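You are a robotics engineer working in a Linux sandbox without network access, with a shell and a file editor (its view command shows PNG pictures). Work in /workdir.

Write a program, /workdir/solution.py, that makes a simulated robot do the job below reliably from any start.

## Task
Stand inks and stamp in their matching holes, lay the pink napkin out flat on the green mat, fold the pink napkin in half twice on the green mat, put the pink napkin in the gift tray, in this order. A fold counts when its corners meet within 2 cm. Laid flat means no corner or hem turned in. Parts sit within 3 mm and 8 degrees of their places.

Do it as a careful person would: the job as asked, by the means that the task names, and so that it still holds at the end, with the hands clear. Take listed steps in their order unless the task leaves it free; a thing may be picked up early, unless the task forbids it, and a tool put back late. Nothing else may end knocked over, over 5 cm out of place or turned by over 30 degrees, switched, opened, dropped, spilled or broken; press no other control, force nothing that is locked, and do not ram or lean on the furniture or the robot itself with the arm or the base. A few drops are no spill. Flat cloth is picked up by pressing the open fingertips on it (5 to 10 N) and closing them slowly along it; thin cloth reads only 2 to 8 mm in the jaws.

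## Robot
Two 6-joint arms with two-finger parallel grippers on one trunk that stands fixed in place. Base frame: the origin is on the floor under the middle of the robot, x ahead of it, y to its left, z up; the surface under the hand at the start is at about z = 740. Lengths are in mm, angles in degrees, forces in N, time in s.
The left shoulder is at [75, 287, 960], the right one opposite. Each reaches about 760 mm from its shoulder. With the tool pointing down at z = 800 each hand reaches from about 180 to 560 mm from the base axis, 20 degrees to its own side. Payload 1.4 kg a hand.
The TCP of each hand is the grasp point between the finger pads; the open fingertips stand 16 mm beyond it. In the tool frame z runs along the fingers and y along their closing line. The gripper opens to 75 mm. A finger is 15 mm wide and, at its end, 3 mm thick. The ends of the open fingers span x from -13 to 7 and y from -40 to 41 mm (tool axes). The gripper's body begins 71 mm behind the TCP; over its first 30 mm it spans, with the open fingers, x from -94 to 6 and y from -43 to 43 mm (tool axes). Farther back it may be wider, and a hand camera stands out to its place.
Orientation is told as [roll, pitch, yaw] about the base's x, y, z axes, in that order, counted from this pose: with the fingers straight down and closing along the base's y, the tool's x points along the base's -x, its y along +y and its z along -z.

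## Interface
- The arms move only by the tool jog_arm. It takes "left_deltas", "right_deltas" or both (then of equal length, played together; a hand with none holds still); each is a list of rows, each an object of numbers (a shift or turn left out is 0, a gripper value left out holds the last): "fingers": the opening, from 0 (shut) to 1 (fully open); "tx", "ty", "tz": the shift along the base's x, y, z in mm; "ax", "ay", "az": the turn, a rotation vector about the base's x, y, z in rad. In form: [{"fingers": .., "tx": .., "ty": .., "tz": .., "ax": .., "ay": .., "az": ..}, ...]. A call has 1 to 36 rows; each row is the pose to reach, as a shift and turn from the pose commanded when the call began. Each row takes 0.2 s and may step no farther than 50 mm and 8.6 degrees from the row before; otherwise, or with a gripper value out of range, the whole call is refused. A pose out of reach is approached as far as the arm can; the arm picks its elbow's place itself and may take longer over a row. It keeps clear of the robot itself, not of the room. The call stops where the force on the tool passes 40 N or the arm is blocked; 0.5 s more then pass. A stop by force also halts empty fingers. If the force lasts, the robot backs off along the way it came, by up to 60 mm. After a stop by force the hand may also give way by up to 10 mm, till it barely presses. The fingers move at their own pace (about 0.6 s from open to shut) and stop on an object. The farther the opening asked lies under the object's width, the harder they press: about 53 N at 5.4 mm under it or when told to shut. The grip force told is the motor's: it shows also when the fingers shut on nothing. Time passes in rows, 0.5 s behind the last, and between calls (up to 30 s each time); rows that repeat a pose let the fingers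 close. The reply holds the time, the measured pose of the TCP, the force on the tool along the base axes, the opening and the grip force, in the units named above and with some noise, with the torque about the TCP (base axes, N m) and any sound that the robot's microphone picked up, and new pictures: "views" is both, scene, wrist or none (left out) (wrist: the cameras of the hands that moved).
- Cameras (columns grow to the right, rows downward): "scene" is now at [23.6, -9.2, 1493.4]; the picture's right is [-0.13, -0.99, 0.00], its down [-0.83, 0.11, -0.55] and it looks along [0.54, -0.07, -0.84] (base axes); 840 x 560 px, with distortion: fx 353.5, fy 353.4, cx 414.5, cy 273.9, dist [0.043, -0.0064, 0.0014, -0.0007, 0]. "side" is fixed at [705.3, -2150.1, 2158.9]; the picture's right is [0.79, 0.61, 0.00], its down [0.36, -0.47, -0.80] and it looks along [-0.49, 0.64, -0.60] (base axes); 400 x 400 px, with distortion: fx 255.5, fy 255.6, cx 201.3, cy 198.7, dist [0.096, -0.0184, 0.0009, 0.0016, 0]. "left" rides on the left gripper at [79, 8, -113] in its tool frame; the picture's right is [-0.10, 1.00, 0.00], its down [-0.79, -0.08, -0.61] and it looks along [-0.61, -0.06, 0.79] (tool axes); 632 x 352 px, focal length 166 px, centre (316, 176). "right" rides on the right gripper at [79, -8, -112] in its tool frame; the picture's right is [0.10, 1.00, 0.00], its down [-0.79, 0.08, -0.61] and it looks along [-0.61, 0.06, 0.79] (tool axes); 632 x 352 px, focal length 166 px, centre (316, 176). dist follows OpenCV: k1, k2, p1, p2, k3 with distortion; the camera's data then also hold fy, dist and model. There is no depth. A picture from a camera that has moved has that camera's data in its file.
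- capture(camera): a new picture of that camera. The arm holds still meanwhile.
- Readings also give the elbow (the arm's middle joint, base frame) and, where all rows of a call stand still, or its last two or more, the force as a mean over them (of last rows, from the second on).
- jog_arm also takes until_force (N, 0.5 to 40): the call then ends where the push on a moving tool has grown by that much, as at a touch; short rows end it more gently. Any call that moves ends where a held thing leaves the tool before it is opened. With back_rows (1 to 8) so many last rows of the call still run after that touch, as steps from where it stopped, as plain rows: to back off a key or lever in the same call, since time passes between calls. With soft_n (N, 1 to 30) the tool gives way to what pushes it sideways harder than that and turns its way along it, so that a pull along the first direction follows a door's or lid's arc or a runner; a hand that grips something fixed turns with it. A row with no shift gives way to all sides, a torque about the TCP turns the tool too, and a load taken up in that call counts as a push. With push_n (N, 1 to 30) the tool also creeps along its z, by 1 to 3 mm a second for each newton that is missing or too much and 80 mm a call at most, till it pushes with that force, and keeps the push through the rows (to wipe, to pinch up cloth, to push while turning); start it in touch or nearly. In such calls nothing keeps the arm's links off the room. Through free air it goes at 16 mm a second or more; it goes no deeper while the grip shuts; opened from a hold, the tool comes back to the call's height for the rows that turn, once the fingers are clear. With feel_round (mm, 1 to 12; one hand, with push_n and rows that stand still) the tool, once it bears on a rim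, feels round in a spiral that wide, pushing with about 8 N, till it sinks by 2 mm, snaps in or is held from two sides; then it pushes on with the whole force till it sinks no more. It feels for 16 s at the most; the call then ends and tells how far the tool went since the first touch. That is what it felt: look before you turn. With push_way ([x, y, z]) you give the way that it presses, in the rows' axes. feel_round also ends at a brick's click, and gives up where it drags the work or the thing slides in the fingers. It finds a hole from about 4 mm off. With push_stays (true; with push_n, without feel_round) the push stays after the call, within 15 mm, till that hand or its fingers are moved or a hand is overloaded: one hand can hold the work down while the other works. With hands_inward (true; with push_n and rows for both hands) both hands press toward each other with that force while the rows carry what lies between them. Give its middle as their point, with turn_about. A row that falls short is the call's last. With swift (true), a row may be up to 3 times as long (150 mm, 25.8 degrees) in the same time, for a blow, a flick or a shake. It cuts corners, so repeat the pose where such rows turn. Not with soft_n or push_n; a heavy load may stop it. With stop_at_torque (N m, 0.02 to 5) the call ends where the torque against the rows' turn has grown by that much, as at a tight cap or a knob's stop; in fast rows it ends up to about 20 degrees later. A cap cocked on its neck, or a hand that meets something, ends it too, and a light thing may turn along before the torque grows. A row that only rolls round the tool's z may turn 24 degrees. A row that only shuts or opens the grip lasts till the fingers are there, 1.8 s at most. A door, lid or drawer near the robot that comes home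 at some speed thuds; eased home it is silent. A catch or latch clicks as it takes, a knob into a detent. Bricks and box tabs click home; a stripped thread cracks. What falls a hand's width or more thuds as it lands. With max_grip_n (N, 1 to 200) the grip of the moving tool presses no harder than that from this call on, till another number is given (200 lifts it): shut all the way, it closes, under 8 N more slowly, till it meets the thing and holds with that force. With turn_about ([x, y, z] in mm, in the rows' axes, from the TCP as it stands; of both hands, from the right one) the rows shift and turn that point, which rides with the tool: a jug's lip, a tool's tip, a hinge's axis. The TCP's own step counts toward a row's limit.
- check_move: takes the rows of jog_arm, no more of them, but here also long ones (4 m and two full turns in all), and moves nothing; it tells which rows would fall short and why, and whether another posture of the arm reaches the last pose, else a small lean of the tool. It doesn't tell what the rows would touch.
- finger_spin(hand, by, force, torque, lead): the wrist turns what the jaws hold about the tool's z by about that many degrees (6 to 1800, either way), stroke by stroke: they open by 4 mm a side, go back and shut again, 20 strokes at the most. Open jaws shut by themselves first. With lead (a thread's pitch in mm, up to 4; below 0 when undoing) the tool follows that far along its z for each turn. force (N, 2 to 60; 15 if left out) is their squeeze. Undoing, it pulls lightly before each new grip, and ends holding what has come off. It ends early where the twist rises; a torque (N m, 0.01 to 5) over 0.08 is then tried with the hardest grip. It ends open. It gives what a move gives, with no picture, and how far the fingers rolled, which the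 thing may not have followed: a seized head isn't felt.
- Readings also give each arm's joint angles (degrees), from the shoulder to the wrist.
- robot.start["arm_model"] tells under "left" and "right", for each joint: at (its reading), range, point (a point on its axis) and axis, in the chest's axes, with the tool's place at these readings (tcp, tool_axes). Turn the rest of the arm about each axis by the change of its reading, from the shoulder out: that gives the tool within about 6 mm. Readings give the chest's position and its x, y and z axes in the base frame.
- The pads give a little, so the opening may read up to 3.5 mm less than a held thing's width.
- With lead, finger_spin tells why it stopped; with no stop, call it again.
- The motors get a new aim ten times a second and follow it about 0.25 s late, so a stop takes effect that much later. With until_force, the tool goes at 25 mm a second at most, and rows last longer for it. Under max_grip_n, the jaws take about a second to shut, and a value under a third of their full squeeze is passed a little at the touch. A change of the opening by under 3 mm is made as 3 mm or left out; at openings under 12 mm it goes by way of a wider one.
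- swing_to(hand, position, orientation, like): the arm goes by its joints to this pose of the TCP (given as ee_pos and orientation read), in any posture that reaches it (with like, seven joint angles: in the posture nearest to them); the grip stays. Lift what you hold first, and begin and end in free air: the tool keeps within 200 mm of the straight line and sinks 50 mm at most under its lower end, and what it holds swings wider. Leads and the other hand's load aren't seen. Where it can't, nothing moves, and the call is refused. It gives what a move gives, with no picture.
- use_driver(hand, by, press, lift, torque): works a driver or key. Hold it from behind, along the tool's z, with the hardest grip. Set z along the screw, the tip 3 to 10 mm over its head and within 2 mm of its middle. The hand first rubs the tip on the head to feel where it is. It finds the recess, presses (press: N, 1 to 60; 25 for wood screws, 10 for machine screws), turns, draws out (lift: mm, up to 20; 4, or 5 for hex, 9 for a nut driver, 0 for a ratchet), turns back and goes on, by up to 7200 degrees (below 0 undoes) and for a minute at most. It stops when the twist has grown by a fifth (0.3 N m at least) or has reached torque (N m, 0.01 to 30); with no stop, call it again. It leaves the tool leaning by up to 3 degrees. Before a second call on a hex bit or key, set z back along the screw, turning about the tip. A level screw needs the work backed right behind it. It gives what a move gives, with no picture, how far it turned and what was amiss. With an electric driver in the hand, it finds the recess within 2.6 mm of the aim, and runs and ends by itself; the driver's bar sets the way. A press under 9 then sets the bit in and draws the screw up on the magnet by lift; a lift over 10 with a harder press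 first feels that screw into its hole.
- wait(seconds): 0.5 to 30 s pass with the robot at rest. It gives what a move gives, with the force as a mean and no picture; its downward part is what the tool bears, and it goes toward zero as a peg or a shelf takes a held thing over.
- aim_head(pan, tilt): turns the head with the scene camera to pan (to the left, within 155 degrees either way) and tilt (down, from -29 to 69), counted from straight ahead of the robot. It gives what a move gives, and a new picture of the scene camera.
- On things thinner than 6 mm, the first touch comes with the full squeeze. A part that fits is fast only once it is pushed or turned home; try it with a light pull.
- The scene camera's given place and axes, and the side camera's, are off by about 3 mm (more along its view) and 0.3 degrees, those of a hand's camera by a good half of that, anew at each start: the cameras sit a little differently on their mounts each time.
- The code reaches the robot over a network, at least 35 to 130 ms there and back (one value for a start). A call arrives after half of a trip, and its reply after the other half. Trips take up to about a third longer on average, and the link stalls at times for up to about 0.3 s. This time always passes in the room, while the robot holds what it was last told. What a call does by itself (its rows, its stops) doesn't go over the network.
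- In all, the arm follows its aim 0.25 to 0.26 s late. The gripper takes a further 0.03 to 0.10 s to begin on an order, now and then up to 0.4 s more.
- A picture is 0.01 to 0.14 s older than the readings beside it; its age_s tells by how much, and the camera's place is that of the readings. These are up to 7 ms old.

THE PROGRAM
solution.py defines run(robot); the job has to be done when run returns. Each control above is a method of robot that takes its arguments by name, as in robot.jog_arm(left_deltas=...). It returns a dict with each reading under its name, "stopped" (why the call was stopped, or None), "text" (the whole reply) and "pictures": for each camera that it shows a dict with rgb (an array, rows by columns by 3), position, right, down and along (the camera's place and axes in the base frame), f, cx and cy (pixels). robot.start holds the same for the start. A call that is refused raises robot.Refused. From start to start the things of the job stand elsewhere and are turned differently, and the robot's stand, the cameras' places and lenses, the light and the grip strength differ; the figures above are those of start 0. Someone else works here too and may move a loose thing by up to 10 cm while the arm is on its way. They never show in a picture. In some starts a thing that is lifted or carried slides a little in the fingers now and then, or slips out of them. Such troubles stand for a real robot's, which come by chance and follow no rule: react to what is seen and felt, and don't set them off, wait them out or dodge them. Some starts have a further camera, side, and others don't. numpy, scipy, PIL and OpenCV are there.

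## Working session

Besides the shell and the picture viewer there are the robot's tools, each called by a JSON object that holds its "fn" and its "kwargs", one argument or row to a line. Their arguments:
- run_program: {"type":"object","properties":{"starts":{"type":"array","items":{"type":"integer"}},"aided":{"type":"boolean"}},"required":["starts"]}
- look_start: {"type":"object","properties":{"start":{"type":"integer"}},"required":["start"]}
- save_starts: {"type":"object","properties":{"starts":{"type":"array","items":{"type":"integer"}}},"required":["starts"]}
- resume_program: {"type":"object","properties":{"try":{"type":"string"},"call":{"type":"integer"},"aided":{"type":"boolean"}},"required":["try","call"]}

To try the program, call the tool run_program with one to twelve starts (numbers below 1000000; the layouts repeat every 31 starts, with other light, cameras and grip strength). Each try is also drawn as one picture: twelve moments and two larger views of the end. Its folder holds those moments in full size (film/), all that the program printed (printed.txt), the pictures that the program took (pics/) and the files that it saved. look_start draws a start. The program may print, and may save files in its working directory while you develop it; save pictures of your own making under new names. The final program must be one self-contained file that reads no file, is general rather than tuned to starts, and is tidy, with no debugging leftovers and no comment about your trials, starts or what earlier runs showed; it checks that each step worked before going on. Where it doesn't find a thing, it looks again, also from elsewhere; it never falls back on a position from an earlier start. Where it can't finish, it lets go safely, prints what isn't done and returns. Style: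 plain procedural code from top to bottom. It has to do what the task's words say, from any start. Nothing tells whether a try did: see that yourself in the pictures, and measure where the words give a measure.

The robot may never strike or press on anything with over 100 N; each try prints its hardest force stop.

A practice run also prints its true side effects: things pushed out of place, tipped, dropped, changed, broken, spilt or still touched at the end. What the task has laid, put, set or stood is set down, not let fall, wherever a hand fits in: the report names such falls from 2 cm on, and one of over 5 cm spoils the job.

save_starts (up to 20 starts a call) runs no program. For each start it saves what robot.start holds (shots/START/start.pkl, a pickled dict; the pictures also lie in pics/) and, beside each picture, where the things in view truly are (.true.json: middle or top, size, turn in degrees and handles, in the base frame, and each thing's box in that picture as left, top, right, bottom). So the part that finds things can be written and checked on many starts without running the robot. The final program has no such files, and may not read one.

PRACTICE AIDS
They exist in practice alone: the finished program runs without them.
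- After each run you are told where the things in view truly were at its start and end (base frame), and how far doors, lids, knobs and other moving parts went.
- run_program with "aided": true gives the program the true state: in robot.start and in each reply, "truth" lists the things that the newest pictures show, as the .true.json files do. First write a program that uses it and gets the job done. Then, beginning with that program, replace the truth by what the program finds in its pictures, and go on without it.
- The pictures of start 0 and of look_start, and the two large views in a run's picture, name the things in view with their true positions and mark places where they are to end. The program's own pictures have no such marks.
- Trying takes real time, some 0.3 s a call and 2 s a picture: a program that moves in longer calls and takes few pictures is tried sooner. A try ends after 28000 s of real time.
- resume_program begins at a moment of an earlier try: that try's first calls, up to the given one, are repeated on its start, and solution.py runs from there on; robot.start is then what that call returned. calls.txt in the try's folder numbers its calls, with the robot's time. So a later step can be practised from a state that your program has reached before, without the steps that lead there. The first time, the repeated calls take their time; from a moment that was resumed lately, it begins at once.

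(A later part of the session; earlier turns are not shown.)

View /tmp/a.png

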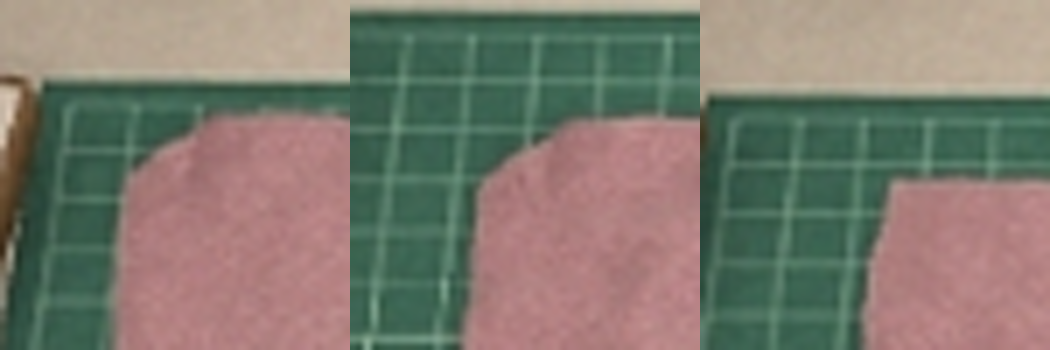

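```bash
cd /workdir; for k in 0 1 12; do echo "== $k"; grep -A14 "fold again" runs/053_start$k/printed.txt | grep -v " open \|JUDGE\|RESULT\|^ *File\|^    " | sed 's/array//g; s/  */ /g; s/\.0,/,/g; s/\.0\]/]/g; s/; the commanded pose.*//' | cut -c1-190 | head -22; done; sed -n '485,519p' runs/053_start0/calls.txt | cut -c1-150
```

```text
== 0
[484 806s r1462] fold again [420. -48.4 -0.3] 60.52821
stopped: stopped in row 5 (right hand): the held thing left the tool
stopped: stopped in row 13 (right hand): the arm was blocked
[496 832s r1515] pinch [('right', ([497.9, -49.3, -0.8, 6. ], dtype=float32))] [([-3.7, -1.3, 27.9])] [([-3.9, 0.6])] [1.9]
[499 836s r1529] shift right [[-17, -5, 7, 19], [-8, -2, -3, -7]]
stopped: stopped in row 3 (left hand): the held thing left the tool
stopped: stopped in row 1 (left hand): the held thing left the tool
[512 862s r1603] pinch [('left', ([376.8, -47.7, -0.8, 3. ], dtype=float32))] [([ 1.3, 0.7, 14.1])] [([ 1.2, -0.3])] [1.7]
[515 865s r1616] shift left [[4, 4, -2, -0], [12, 13, 12, 12]]
[518 876s r1660] hanging [[254, 221, 133, 207], [-76, 85, 71, -66]] [31. 1. 2. 15.] [1.7, 1.7]
[534 908s r1729] pinch [('right', ([ 381.2, -104.7, 33.8, 3. ]))] [([-2.7, 0.7, 17.5])] [([-6.1, 4.3])] [1.7]
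--
[741 1318s r2540] fold again [420. -48.4 -0.3] 62.160213
[750 1337s r2577] pinch [('right', ([500.2, -51.6, -2. , 6. ], dtype=float32))] [([-6.3, -2.1, 28.1])] [([-7.5, -2.4])] [1.9]
[752 1340s r2591] shift right [[-6, 6, 28, -12], [-4, -3, -17, -6]]
[761 1359s r2648] pinch [('left', ([375.9, -47.2, -2. , 3. ], dtype=float32))] [([-1.7, 0.3, 13.1])] [([-0.5, -0.5])] [2.1]
[764 1362s r2655] shift left [[1, 1, 2, 1], [19, 11, 9, 18]]
[767 1372s r2688] hanging [[251, 165, 251, 267], [117, 76, -54, -58]] [ 4. 1. 25. 38.] [2.1, 1.9]
Traceback (most recent call last):
== 1
[505 830s r1446] fold again [380. -43.2 -0.3] 60.31575
stopped: stopped in row 3 (right hand): the held thing left the tool
[516 852s r1487] pinch [('right', ([459.5, -25.7, -1.5, 6. ], dtype=float32))] [([-5.6, -2.9, 29.2])] [([-5.6, -1.5])] [1.8]
[519 857s r1503] shift right [[10, 18, -16, -7], [-6, -9, -8, -3]]
stopped: stopped in row 3 (left hand): the held thing left the tool
stopped: stopped in row 2 (left hand): the held thing left the tool
[532 877s r1560] pinch [('left', ([338.9, -22.6, -1.5, 3. ], dtype=float32))] [([-0.3, -1.1, 14.6])] [([-0.3, -2. ])] [1.8]
[535 880s r1569] shift left [[-1, -0, 1, 2], [10, 12, 9, 9]]
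[538 890s r1601] hanging [[161, 217, 250, 229], [86, -67, -74, 64]] [14. 20. 27. 0.] [1.8, 1.8]
[554 922s r1677] pinch [('right', ([350.3, -99.7, 36.7, 3. ]))] [([ 5.1, 3.8, 17.4])] [([4.9, 4.1])] [2.1]
== 12
[757 1352s r2666] fold again [380. -8.6 -0.3] 61.03042
stopped: stopped in row 1 (right hand): the arm was blocked
stopped: stopped in row 14 (right hand): the arm was blocked
Traceback (most recent call last):
485 813.2 s jog_arm
486 814.2 s jog_arm
487 815.2 s jog_arm
488 818.3 s jog_arm
489 820.7 s jog_arm
490 824.1 s jog_arm
491 827.1 s jog_arm
492 829.5 s jog_arm
493 832.0 s jog_arm
494 834.6 s jog_arm
495 835.6 s jog_arm
496 836.5 s jog_arm
497 840.1 s jog_arm
498 841.1 s jog_arm
499 842.3 s jog_arm
500 843.2 s jog_arm
501 844.2 s jog_arm
502 845.2 s jog_arm
503 847.0 s jog_arm
504 848.9 s jog_arm
505 851.2 s jog_arm
506 852.4 s jog_arm
507 854.1 s jog_arm
508 860.9 s jog_arm
509 862.5 s jog_arm
510 863.5 s jog_arm
511 864.4 s jog_arm
512 865.4 s jog_arm
513 867.5 s jog_arm
514 874.7 s jog_arm
515 875.6 s jog_arm
516 880.0 s jog_arm
517 881.0 s jog_arm
518 882.4 s jog_arm
519 883.5 s jog_arm
```

```bash
cd /workdir; ls; ls dev; wc -l dev/p*.py; cat dev/p1_base.py
```

```text
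dev
mont.py
pics
runs
shots
show_truth.py
solution.py
start0
an1.py
an2.py
an2b.py
an3.py
an4.py
build.py
bv.sh
exp1.py
exp10.py
exp11.py
exp12.py
exp13.py
exp14.py
exp15.py
exp16.py
exp17.py
exp18.py
exp19.py
exp2.py
exp20.py
exp21.py
exp22.py
exp23.py
exp24.py
exp25.py
exp26.py
exp27.py
exp28.py
exp29.py
exp3.py
exp30.py
exp31.py
exp32.py
exp33.py
exp34.py
exp35.py
exp36.py
exp4.py
exp5.py
exp6.py
exp7.py
exp8.py
exp9.py
explib.py
explib_old.py
fit_003_start1.pkl
fit_003_start13.pkl
g.sh
harness.py
kin.py
kin0.py
lib.py
log.sh
matfit.py
mock.py
old_p5.py
old_p6.py
old_p6b.py
p1_base.py
p2_see.py
p3_parts.py
p4_cloth.py
p5_fold.py
p6_tray.py
p7_main.py
pk.py
plan.py
rect.py
rv.sh
st.py
t1.py
t10.py
t11.py
t12.py
t13.py
t14.py
t15.py
t16.py
t17.py
t18.py
t19.py
t2.py
t20.py
t21.py
t3.py
t4.py
t5.py
t6.py
t7.py
t8.py
t9.py
tv.py
   589 dev/p1_base.py
   167 dev/p2_see.py
   379 dev/p3_parts.py
   486 dev/p4_cloth.py
   128 dev/p5_fold.py
   195 dev/p6_tray.py
    49 dev/p7_main.py
    18 dev/pk.py
    22 dev/plan.py
  2033 total
"""Stands the inks and the stamp in the gift tray, lays the napkin flat, folds it twice and puts it in the tray.

Lengths are in mm and angles in radians unless a name or a comment says degrees.  A pose is (position, rotation
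matrix).  S is the dict that holds the robot, its last reply and all that has been measured so far.
"""
import itertools

import cv2
import numpy as np
from scipy.ndimage import gaussian_filter1d, map_coordinates, maximum_filter1d
from scipy.optimize import least_squares
from scipy.spatial.transform import Rotation

# ---------------------------------------------------------------- the arms

SIDES = {'left': 1, 'right': -1}
DOWN = np.diag([-1.0, 1.0, -1.0])
UP = np.array([0.0, 0.0, 1.0])
JOINT_POINTS = np.array([[60, 0, 919], [80, 0, 960], [80, 0, 1224], [325, 0, 1284], [325, 0, 1210], [325, 0, 1210.0]])
JOINT_AXES = np.array([[0, 0, 1], [0, 1, 0], [0, 1, 0], [0, 1, 0], [1, 0, 0], [0, 0, 1.0]])
HOME_TCP = np.array([281, 0, 1043.7])
JOINT_LOW = np.radians([-140, -80, -68, -172, -80, -112])
JOINT_HIGH = np.radians([140, 110, 80, -5, 80, 112])
BACKLASH = np.radians([0.17, 0.05, 0.02, 0.02, 0.12, 0.07])
STIFFNESS = np.array([80, 80, 80, 10, 10, 10.0])
JOINT_LAG = np.array([0, 0, 0, 0.45, 0.45, 0.45])
TIP = 16.0


def rot(vector):
    return cv2.Rodrigues(np.asarray(vector, float))[0]


def rotvec(R):
    return Rotation.from_matrix(R).as_rotvec()


def unit(v):
    return np.asarray(v, float) / (np.linalg.norm(v, axis=-1, keepdims=True) + 1e-12)


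def heading(v):
    return np.degrees(np.arctan2(v[1], v[0]))


def toward(degrees):
    return np.array([np.cos(np.radians(degrees)), np.sin(np.radians(degrees))])


def wrap(degrees, period=360):
    return (degrees + period / 2) % period - period / 2


def at(xy, z):
    return np.array([xy[0], xy[1], z], float)


def grid(*ranges):
    return np.array(list(itertools.product(*ranges)), float)


def tool(yaw=0.0, lean=0.0, roll=0.0):
    """Fingers down, the hand facing yaw, the fingers leaning ahead by lean and to the left by roll (degrees)."""
    yaw, lean, roll = np.radians([yaw, lean, roll])
    return rot([0, 0, yaw]) @ rot([roll, 0, 0]) @ rot([0, -lean, 0]) @ DOWN


def arm_base(side):
    return np.array([60.0, 300.0 * SIDES[side]])


def forward(side, q):
    R, t = np.eye(3), np.array([0.0, 300.0 * SIDES[side], 0.0])
    for point, axis, angle in zip(JOINT_POINTS, JOINT_AXES, q):
        turn = rot(axis * angle)
        t, R = R @ (point - turn @ point) + t, R @ turn
    return R @ HOME_TCP + t, R @ DOWN


def inverse(side, p, R):
    """Joint angles for a pose; the arm is taken as stretched where the pose is too far."""
    wrist = p + R @ [-44, 0, -166.3] - at(arm_base(side), 960)
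    pan = np.arctan2(wrist[1], wrist[0])
    M = rot([0, 0, -pan]) @ R @ DOWN
    pitch, tilt, spin = np.arctan2(M[0, 2], M[2, 2]), -np.arcsin(np.clip(M[1, 2], -1, 1)), np.arctan2(M[1, 0], M[1, 1])
    r, z = np.hypot(wrist[0], wrist[1]) - 20 + 74 * np.sin(pitch), wrist[2] + 74 * np.cos(pitch)
    upper, fore, span = 264.0, np.hypot(245, 60), np.hypot(r, z)
    shoulder = np.arctan2(r, z) - np.arccos(np.clip((upper ** 2 + span ** 2 - fore ** 2) / (2 * upper * span), -1, 1))
    slope = np.arctan2(r - upper * np.sin(shoulder), z - upper * np.cos(shoulder)) - np.arctan2(245, 60)
    return np.array([pan, shoulder, slope - shoulder, pitch - slope, tilt, spin])


def read_pose(reply, side):
    R = Rotation.from_euler('xyz', reply[side + '_orientation'], degrees=True).as_matrix() @ DOWN
    return np.array(reply[side + '_ee_pos'], float), R


def true_pose(side, model, q):
    """Where the tool is at these joint readings; model holds joint offsets (degrees), base shift, camera errors."""
    p, R = forward(side, q + np.radians(model[:6]))
    return p + model[6:9], R


def joints_for(S, side, p, R):
    model = S['model'][side]
    return inverse(side, p - model[6:9], R) - np.radians(model[:6])


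def margin(S, side, p, R):
    """Degrees that the joints have left to their limits at a pose; below 0 it is out of reach."""
    q = joints_for(S, side, p, R)
    return np.degrees(min((q - JOINT_LOW).min(), (JOINT_HIGH - q).min()))


def joints_read(S, side):
    return inverse(side, *read_pose(S['reply'], side))


def joints_now(S, side):
    q = joints_read(S, side)
    return q - BACKLASH * np.tanh((S['command'][side] - q) / 0.003)


def hand(S, side):
    return true_pose(side, S['model'][side], joints_now(S, side))


def friction(q):
    """By how much each joint's command has to lead it before it moves."""
    reach = 264 * np.sin(q[1]) + 130
    return np.radians([0.25, 0.35 + 0.0042 * max(reach, 60), 1.0, 0.7, 0.85, 0.75])


# ---------------------------------------------------------------- moving

class Trouble(Exception):
    """The job cannot be carried on."""


def send(S, plans, fingers=None, **options):
    """Plays rows of commanded joint angles, one list for each side, and keeps track of the command."""
    count = len(next(iter(plans.values())))
    for first in range(0, count, 36):
        rows = {}
        for side, plan in plans.items():
            p0, R0 = forward(side, S['command'][side])
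            rows[side + '_deltas'] = []
            for k in range(first, min(first + 36, count)):
                p, R = forward(side, plan[k])
                row = dict(zip(('tx', 'ty', 'tz', 'ax', 'ay', 'az'), map(float, np.r_[p - p0, rotvec(R @ R0.T)])))
                if fingers and side in fingers:
                    openings = np.atleast_1d(fingers[side])
                    row['fingers'] = float(np.clip(openings[min(k, len(openings) - 1)] / 75, 0, 1))
                rows[side + '_deltas'].append(row)
        if first + 36 < count:
            S['reply'] = S['robot'].jog_arm(**rows, **dict(options, views='none'))
        else:
            S['reply'] = S['robot'].jog_arm(**rows, **dict({'views': 'none'}, **options))
        for side, plan in plans.items():
            S['command'][side] = plan[min(first + 36, count) - 1]
        if S['reply']['stopped']:
            print('stopped:', S['reply']['stopped'])
            for side in plans:
                S['command'][side] = joints_read(S, side)
                S['aim'][side] = hand(S, side)
            return False
        if 'out of reach' in S['reply']['text']:
            for side in plans:
                start_afresh(S, side)
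            return False
    return True


def start_afresh(S, side):
    """Makes the command known again, after the robot has changed it by itself, by swinging to where the hand is."""
    reply = S['reply']
    S['command'][side] = joints_read(S, side)
    try:
        S['reply'] = S['robot'].swing_to(hand=side, position=list(reply[side + '_ee_pos']), like=list(reply[side + '_joint angles']),
                                         orientation=list(reply[side + '_orientation']))
    except S['robot'].Refused as refusal:
        print('refused:', refusal)
    S['aim'][side] = hand(S, side)


def between(a, b, share):
    return a[0] + (b[0] - a[0]) * share, rot(rotvec(b[1] @ a[1].T) * share) @ a[1]


def move(S, paths, step=38.0, turn=6.5, hold=0, fingers=None, **options):
    """Leads the hands through lists of true poses, with the joints' friction allowed for.  False if stopped."""
    paths = {side: [S['aim'][side]] + (path if isinstance(path, list) else [path]) for side, path in paths.items()}
    poses = {side: [] for side in paths}
    for k in range(len(next(iter(paths.values()))) - 1):
        need = max(max(np.linalg.norm(path[k + 1][0] - path[k][0]) / step,
                       np.degrees(np.linalg.norm(rotvec(path[k + 1][1] @ path[k][1].T))) / turn) for path in paths.values())
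        count = max(1, int(np.ceil(need - 1e-6)))
        for side, path in paths.items():
            poses[side] += [between(path[k], path[k + 1], (i + 1) / count) for i in range(count)]
    plans = {}
    for side, path in paths.items():
        last = joints_read(S, side)
        lead = S['command'][side] - last
        plans[side] = []
        angles = [np.clip(joints_for(S, side, *pose), JOINT_LOW, JOINT_HIGH) for pose in poses[side]]
        for q, after in zip(angles, angles[1:] + angles[-1:]):
            limit = friction(q)
            lead = np.clip(lead + np.clip(5 * (q - last), -0.7 * limit, 0.7 * limit), -limit, limit)
            plans[side].append(q + lead + JOINT_LAG * (after - q))
            last = q
        plans[side] += plans[side][-1:] * hold
        S['aim'][side] = path[-1]
    return send(S, in_small_steps(S, plans), fingers, **options)


def in_small_steps(S, plans):
    """Splits any row that is longer than the robot accepts."""
    def too_long(side, rows):
        poses = [forward(side, q) for q in rows]
        return any(np.linalg.norm(p1 - p0) > 48.5 or np.degrees(np.linalg.norm(rotvec(R1 @ R0.T))) > 8.3
                   for (p0, R0), (p1, R1) in zip(poses, poses[1:]))

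    result = {side: [S['command'][side]] for side in plans}
    for k in range(len(next(iter(plans.values())))):
        count = 2
        while any(too_long(side, np.linspace(result[side][-1], plan[k], count)) for side, plan in plans.items()):
            count += 1
        for side, plan in plans.items():
            result[side] += list(np.linspace(result[side][-1], plan[k], count)[1:])
    return {side: rows[1:] for side, rows in result.items()}


def miss(S, side):
    """How far the fingertips are from where they are meant to be."""
    (p, R), (p_aim, R_aim) = hand(S, side), S['aim'][side]
    return p + TIP * R[:, 2] - p_aim - TIP * R_aim[:, 2]


def settle(S, sides, within=1.5, tries=4):
    """Works off what friction has left between the hands and their aims, the slant of the closing line included."""
    for _ in range(tries):
        plans = {}
        for side in sides:
            slant = np.degrees(hand(S, side)[1][2, 1] - S['aim'][side][1][2, 1])
            if max(np.linalg.norm(miss(S, side)), 4 * abs(slant)) > within:
                goal, q = joints_for(S, side, *S['aim'][side]), joints_read(S, side)
                error = goal - joints_now(S, side)
                way, lead = np.sign(error), S['command'][side] - q
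                wanted = q + error + way * np.clip(way * lead, 0.65 * friction(q), friction(q) + np.radians(1.5))
                plans[side] = [np.where(np.abs(error) > np.radians(0.08), wanted, S['command'][side])] * 2
        if not plans or not send(S, in_small_steps(S, plans)):
            break


def tips_at(point, R):
    """The pose that puts the fingertips at a point."""
    return np.asarray(point, float) - TIP * R[:, 2], R


def reaching(S, side, point, yaw=None, lean=10, spare=10, roll=0):
    """Yaw and lean, as near to the wished ones as reach allows, for the fingertips at a point; None if too far."""
    bearing = heading(point[:2] - arm_base(side))
    yaw = bearing if yaw is None else bearing + wrap(yaw - bearing)
    options = [(extra + 45 * share * abs(yaw - bearing) / 30, yaw + share * (bearing - yaw), lean + extra)
               for share in np.linspace(0, 1, 6) for extra in range(0, 90 - int(lean), 3)]
    for _, turned, leaned in sorted(options):
        if margin(S, side, *tips_at(point, tool(turned, leaned, roll))) > spare:
            return turned, leaned
    return None


def grip(S, openings, rows=3, **options):
    """Moves the fingers to these openings (mm) with the arms at rest."""
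    return send(S, {side: [S['command'][side]] * rows for side in openings}, openings, **options)


def width(S, side):
    return S['reply'][side + '_width']


def parked(side):
    return np.array([270.0, 300.0 if side == 'left' else -400.0, 1130.0]), tool(0 if side == 'left' else -25, 35)


def park(S, sides=tuple(SIDES), **options):
    return move(S, {side: parked(side) for side in sides}, step=44, **options)


# ---------------------------------------------------------------- cameras

def camera_axes(pic):
    u, _, v = np.linalg.svd(np.array([pic['right'], pic['down'], pic['along']], float).T)
    return u @ v


def placed(pic, p, R):
    return dict(pic, position=np.asarray(p, float), right=R[:, 0], down=R[:, 1], along=R[:, 2])


def nudged(pic, x):
    return placed(pic, pic['position'] + x[:3], rot(np.radians(x[3:6])) @ camera_axes(pic))


def project(pic, points):
    c = (np.asarray(points, float) - pic['position']) @ np.array([pic['right'], pic['down'], pic['along']], float).T
    depth = np.maximum(c[..., 2], 1e-3)
    x, y = c[..., 0] / depth, c[..., 1] / depth
    if 'dist' in pic:
        k1, k2, p1, p2, k3 = pic['dist']
        r2 = np.minimum(x * x + y * y, 3.0)
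        k = 1 + r2 * (k1 + r2 * (k2 + r2 * k3))
        x, y = x * k + 2 * p1 * x * y + p2 * (r2 + 2 * x * x), y * k + p1 * (r2 + 2 * y * y) + 2 * p2 * x * y
    return np.stack([x * pic['f'] + pic['cx'], y * pic.get('fy', pic['f']) + pic['cy']], -1)


def rays(pic, pixels):
    K = np.array([[pic['f'], 0, pic['cx']], [0, pic.get('fy', pic['f']), pic['cy']], [0, 0, 1]])
    flat = np.asarray(pixels, float).reshape(-1, 1, 2)
    flat = cv2.undistortPoints(flat, K, np.array(pic.get('dist', np.zeros(5)), float)).reshape(-1, 2)
    return np.c_[flat, np.ones(len(flat))] @ camera_axes(pic).T


def on_plane(pic, pixels, z):
    d = rays(pic, pixels)
    return pic['position'] + d * ((z - pic['position'][2]) / np.minimum(d[:, 2], -1e-3))[:, None]


def in_picture(pic, pixels, border=2):
    height, breadth = pic['rgb'].shape[:2]
    return ((pixels >= border) & (pixels <= [breadth - 1 - border, height - 1 - border])).all(-1)


def sample(image, pixels):
    """The image's values at any array of pixel positions."""
    flat = np.asarray(pixels, float).reshape(-1, 2)
    layers = image[..., None] if image.ndim == 2 else image
    values = np.stack([map_coordinates(layers[..., c], flat.T[::-1], output=np.float32, order=1, mode='nearest')
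                       for c in range(layers.shape[2])], -1)
    return values.reshape(np.shape(pixels)[:-1] + image.shape[2:])


def mounted(pic, mount, side, model, q):
    """A hand camera's picture with the place that the arm's model gives it."""
    p, R = true_pose(side, model, q)
    return placed(pic, p + R @ (mount[0] + model[9:12]), R @ rot(np.radians(model[12:15])) @ mount[1])


def hand_picture(S, side):
    """A new picture of a hand's camera, placed where that camera truly is."""
    S['reply'] = S['robot'].jog_arm(**{side + '_deltas': [{}]}, views='wrist')
    pic = S['reply']['pictures'][side]
    p, R = read_pose(S['reply'], side)
    S['mount'][side] = R.T @ (np.array(pic['position'], float) - p), R.T @ camera_axes(pic)
    return dict(mounted(pic, S['mount'][side], side, S['model'][side], joints_now(S, side)), side=side,
                white=S['white'].get(side))


def head_picture(S):
    pic = S['robot'].capture(camera='scene')['pictures']['scene']
    return nudged(dict(pic, position=np.array(pic['position'], float), white=S['white'].get('head')), S['head error'])


# ---------------------------------------------------------------- the mat, and calibrating on its grid

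TABLE_Z = 740.0
MAT_Z = 742.0
MAT_SIZE = np.array([380.0, 420.0])
GRID_SHARE = 0.9434


def to_frame(frame, points):
    """Points in a flat frame (x, y, turn)."""
    c, s = np.cos(frame[2]), np.sin(frame[2])
    return (np.asarray(points, float)[..., :2] - frame[:2]) @ np.array([[c, -s], [s, c]])


def from_frame(frame, points, z):
    c, s = np.cos(frame[2]), np.sin(frame[2])
    xy = np.asarray(points, float) @ np.array([[c, s], [-s, c]]) + frame[:2]
    return np.concatenate([xy, np.broadcast_to(z, xy.shape[:-1])[..., None]], -1)


def smooth(pic, sigma=1.0):
    return cv2.GaussianBlur(pic['rgb'].astype(np.float32), (0, 0), sigma)


def square(size):
    return np.ones((size, size), np.uint8)


def mat_mask(pic):
    red, green, blue = np.moveaxis(smooth(pic), -1, 0)
    mask = (((green - red) / (green + red + 20) > 0.09) & (green > 0.95 * blue)).astype(np.uint8)
    mask = cv2.morphologyEx(cv2.morphologyEx(mask, cv2.MORPH_CLOSE, square(5)), cv2.MORPH_OPEN, square(5))
    count, labels, stats, _ = cv2.connectedComponentsWithStats(mask)
    if count < 2:
        return mask
    return np.isin(labels, 1 + np.flatnonzero(stats[1:, 4] > 0.1 * stats[1:, 4].max())).astype(np.uint8)


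def mat_rim(pic, mask):
    """Pixels where the mat borders on the bare table."""
    outlines = cv2.findContours(mask, cv2.RETR_EXTERNAL, cv2.CHAIN_APPROX_NONE)[0]
    if not outlines:
        return np.zeros((0, 2))
    rim = np.vstack([outline[:, 0] for outline in outlines]).astype(float)
    rim = rim[in_picture(pic, rim, 5)][::2]
    soft = cv2.GaussianBlur(mask.astype(np.float32), (0, 0), 2)
    inward = sample(np.dstack([cv2.Sobel(soft, -1, 1, 0), cv2.Sobel(soft, -1, 0, 1)]), rim)
    inward /= np.linalg.norm(inward, axis=1)[:, None] + 1e-6
    image = smooth(pic)
    greenness = (image[..., 1] - image[..., 0]) / (image[..., 1] + image[..., 0] + 20)
    sharp = sample(greenness, rim + 2.5 * inward) - sample(greenness, rim - 2.5 * inward) > 0.12
    red, green, blue = sample(image, rim - 4 * inward).T
    bare = (green > 0.95 * np.median(image[..., 1][mask > 0])) & (red + blue < 2.14 * green) & (blue > 0.64 * red)
    return rim[sharp & bare]


def off_rim(mat, points):
    return (np.abs(to_frame(mat, points)) - MAT_SIZE / 2).max(-1)


def softened(errors, scale):
    return np.sign(errors) * scale * np.sqrt(np.log1p((errors / scale) ** 2))


def grid_marks(pic, mat, mask, reach):
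    """Points of the mat's grid lines, the pixels where those lines show, and the lines' normals in the picture."""
    lines = np.linspace(-0.5, 0.5, 17) * GRID_SHARE
    middles = (lines[1:] + lines[:-1]) / 2
    a, b = [v.ravel() for v in np.meshgrid(lines, np.r_[middles - 0.01, middles + 0.01])]
    marks, across = np.r_[np.c_[a, b], np.c_[b, a]] * MAT_SIZE, np.repeat(np.eye(2), len(a), 0)
    offsets = np.arange(-11, 11.01, 0.5)
    scans = project(pic, from_frame(mat, marks[:, None] + across[:, None] * offsets[:, None], MAT_Z))
    along = project(pic, from_frame(mat, marks + across[:, ::-1], MAT_Z)) - scans[:, 22]
    normals = along[:, ::-1] * [-1, 1] / (np.linalg.norm(along, axis=1)[:, None] + 1e-9)
    usable = in_picture(pic, scans).all(1) & (np.abs(((scans[:, 24] - scans[:, 22]) * normals).sum(1)) > 0.25)
    marks, scans, normals = marks[usable], scans[usable], normals[usable]
    light = smooth(pic, 0.7)[..., :2].sum(2)
    profiles = map_coordinates(light - cv2.GaussianBlur(light, (0, 0), 1.8), [scans[..., 1], scans[..., 0]], order=3)
    n, i = np.arange(len(marks)), np.argmax(np.where(np.abs(offsets) <= reach, profiles, -99), 1).clip(1, 43)
    before, peak, after = profiles[n, i - 1], profiles[n, i], profiles[n, i + 1]
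    shift = np.clip(0.5 * (before - after) / np.minimum(before - 2 * peak + after, -1e-6), -1, 1)
    found = scans[n, i] + shift[:, None] * (scans[n, i + 1] - scans[n, i - 1]) / 2
    good = (peak > 2.5) & (peak >= before) & (peak >= after) & (sample(cv2.erode(mask, square(5)), found) > 0.5)
    return marks[good], found[good], normals[good]


def find_mat(pic):
    """The mat's frame and the head camera's small error, or None."""
    mask = mat_mask(pic)
    rim_pixels = mat_rim(pic, mask)
    if len(rim_pixels) < 60:
        return None
    rim = on_plane(pic, rim_pixels, MAT_Z)
    inside = on_plane(pic, np.argwhere(mask)[::7, ::-1], MAT_Z)[:, :2].astype(np.float32)
    middle, _, turn = cv2.minAreaRect(inside)
    best = None
    for quarter in (0, 90):
        mat = np.r_[middle, np.radians(wrap(turn + quarter, 180))]
        for scale in (10, 2):
            mat = least_squares(lambda m: softened(off_rim(m, rim), scale), mat, x_scale=[1, 1, 0.01]).x
        x = np.r_[np.zeros(6), mat]
        for reach, scale in ((10, 2), (6, 0.6), (3, 0.3)):
            marks, found, normals = grid_marks(nudged(pic, x), x[6:], mask, reach)
            fit = least_squares(lambda v: np.r_[softened(((project(nudged(pic, v), from_frame(v[6:], marks, MAT_Z))
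                                                           - found) * normals).sum(1), scale),
                                                v[:6] / [3, 3, 4, 0.3, 0.3, 0.3] * 0.4], x, x_scale='jac')
            x = fit.x
        score = np.sum(np.abs(fit.fun[:-6]) < 0.35)
        on_rim = np.mean(np.abs(off_rim(x[6:], on_plane(nudged(pic, x), rim_pixels, MAT_Z))) < 8)
        if score > max(150, 0.7 * len(marks)) and on_rim > 0.75 and (best is None or score > best[0]):
            best = score, x[6:], x[:6]
    return best and best[1:]


def place_by_mat(pic, mat, rough):
    """The picture with its camera placed by the mat's grid, or None.  rough: the rim is matched first."""
    mask = mat_mask(pic)
    rim = mat_rim(pic, mask)
    if rough:
        rim = rim[np.abs(off_rim(mat, on_plane(pic, rim, MAT_Z))) < 80] if len(rim) else rim
        if len(rim) < 40:
            return None
        weight = 250 / np.linalg.norm(on_plane(pic, rim, MAT_Z) - pic['position'], axis=1)
        x = np.zeros(6)
        for scale in (20, 6, 2):
            x = least_squares(lambda v: np.r_[0.3 * softened(off_rim(mat, on_plane(nudged(pic, v), rim, MAT_Z)) * weight,
                                                             scale), v / [4, 4, 4, 2.5, 2.5, 2.5]], x).x
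        pic = nudged(pic, x)
    for reach, scale in ((10, 2), (8, 1), (5, 0.4), (3, 0.3))[0 if rough else 2:]:
        marks, found, normals = grid_marks(pic, mat, mask, reach)
        if len(marks) < 150:
            return None
        points = from_frame(mat, marks, MAT_Z)
        fit = least_squares(lambda v: np.r_[((project(nudged(pic, v), points) - found) * normals).sum(1), v * 0.03],
                            np.zeros(6), loss='cauchy', f_scale=scale)
        pic = nudged(pic, fit.x)
    if np.mean(np.abs(fit.fun[:-6]) < 0.5) < 0.85:
        return None
    if rough and np.mean(np.abs(off_rim(mat, on_plane(pic, rim, MAT_Z))) > 12) > 0.15:
        return None
    return pic


def table_white(pic, mat):
    """The colour in which this camera shows the white table round the mat."""
    points = from_frame(mat, grid(np.arange(-220, 300, 15), np.arange(-400, 400, 15)), TABLE_Z)
    pixels = project(pic, points[off_rim(mat, points) > 15])
    colours = sample(smooth(pic), pixels[in_picture(pic, pixels)])
    colours = colours[(colours.min(1) > 0.62 * colours.max(1)) & (colours.max(1) < 252)]
    if len(colours) < 10:
        return np.full(3, 200, np.float32)
    return np.median(colours[colours[:, 1] > 0.7 * np.percentile(colours[:, 1], 80)], 0)


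def learn_from(S, side, pic, rough=False):
    """Improves the arm's model by a hand picture that shows the mat.  False if the grid was not found."""
    seen = place_by_mat(pic, S['mat'], rough)
    if seen is None:
        return False
    S['sightings'][side].append((joints_now(S, side), seen['position'], camera_axes(seen)))
    mount = S['mount'][side]

    def errors(model):
        parts = [model / np.r_[0.6, 1, 1.2, 3, 3, 3, 12, 12, 8, 1.5, 1.5, 2.5, 0.25, 0.25, 0.25] * 0.6]
        for q, position, axes in S['sightings'][side][-24:]:
            guess = mounted({}, mount, side, model, q)
            turn = rotvec(camera_axes(guess) @ axes.T)
            shift = guess['position'] - position + np.cross(turn, -axes @ mount[1].T @ mount[0])
            parts.append(softened(np.r_[shift, 5 * np.degrees(turn)], 8 if rough else 2))
        return np.concatenate(parts)

    goal = joints_for(S, side, *S['aim'][side])
    S['model'][side] = least_squares(errors, S['model'][side]).x
    S['aim'][side] = true_pose(side, S['model'][side], goal)
    return True


def calibrate(S, side):
    """Shows the mat to a hand's camera from several sides and fits the arm's model to it."""
    sign, whites = SIDES[side], []
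    views = [(20, 70, 930, 0, 5, 0), (110, 0, 900, 45, 28, 0), (30, -60, 880, -15, 15, 0), (-40, 40, 850, -55, 0, 8),
             (-60, 130, 840, 20, 0, -10), (120, 130, 850, -30, 30, 0), (0, 0, 960, 0, 10, 0), (50, 100, 900, 30, 15, 0)]
    for count, (ahead, aside, z, turn, lean, roll) in enumerate(views):
        if count >= 6 and len(S['sightings'][side]) >= 5:
            break
        p = np.array([S['mat'][0] + ahead, np.clip(S['mat'][1] + sign * aside, -150, 150), z])
        p[1] = sign * max(sign * p[1], -70)
        bearing = heading(p[:2] - arm_base(side))
        for extra in range(0, 40, 4):
            R = tool(bearing, lean + extra, sign * roll) @ rot([0, 0, np.radians(sign * turn + bearing / 2)])
            if margin(S, side, p, R) > 8:
                break
            p[:2] -= 8 * toward(bearing)
        move(S, {side: (p, R)}, step=44, hold=1, fingers={side: 75})
        pic = hand_picture(S, side)
        learn_from(S, side, pic, rough=True)
        whites.append(table_white(pic, S['mat']))
    S['white'][side] = np.median(whites, 0)
    if len(S['sightings'][side]) < 3:
        raise Trouble(f'the {side} hand camera does not find the grid of the mat')


def begin(robot):
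    S = {'robot': robot, 'reply': robot.start, 'head error': np.zeros(6), 'mount': {}, 'white': {}, 'dice': np.random.default_rng(0),
         'model': {side: np.zeros(15) for side in SIDES}, 'sightings': {side: [] for side in SIDES}}
    S['command'] = {side: joints_read(S, side) for side in SIDES}
    S['aim'] = {side: hand(S, side) for side in SIDES}
    return S


def get_ready(S):
    """Clears the head's view, finds the mat and calibrates both arms on it."""
    park(S)
    for pan, tilt in ((0, 58), (0, 52), (10, 60), (-10, 60)):
        S['reply'] = S['robot'].aim_head(pan=pan, tilt=tilt)
        pic = S['reply']['pictures']['scene']
        found = find_mat(dict(pic, position=np.array(pic['position'], float)))
        if found:
            break
    else:
        raise Trouble('the green mat is not in view')
    S['mat'], S['head error'] = found
    S['white']['head'] = table_white(pic, S['mat'])
    for side in SIDES:
        calibrate(S, side)
        park(S, [side])
```

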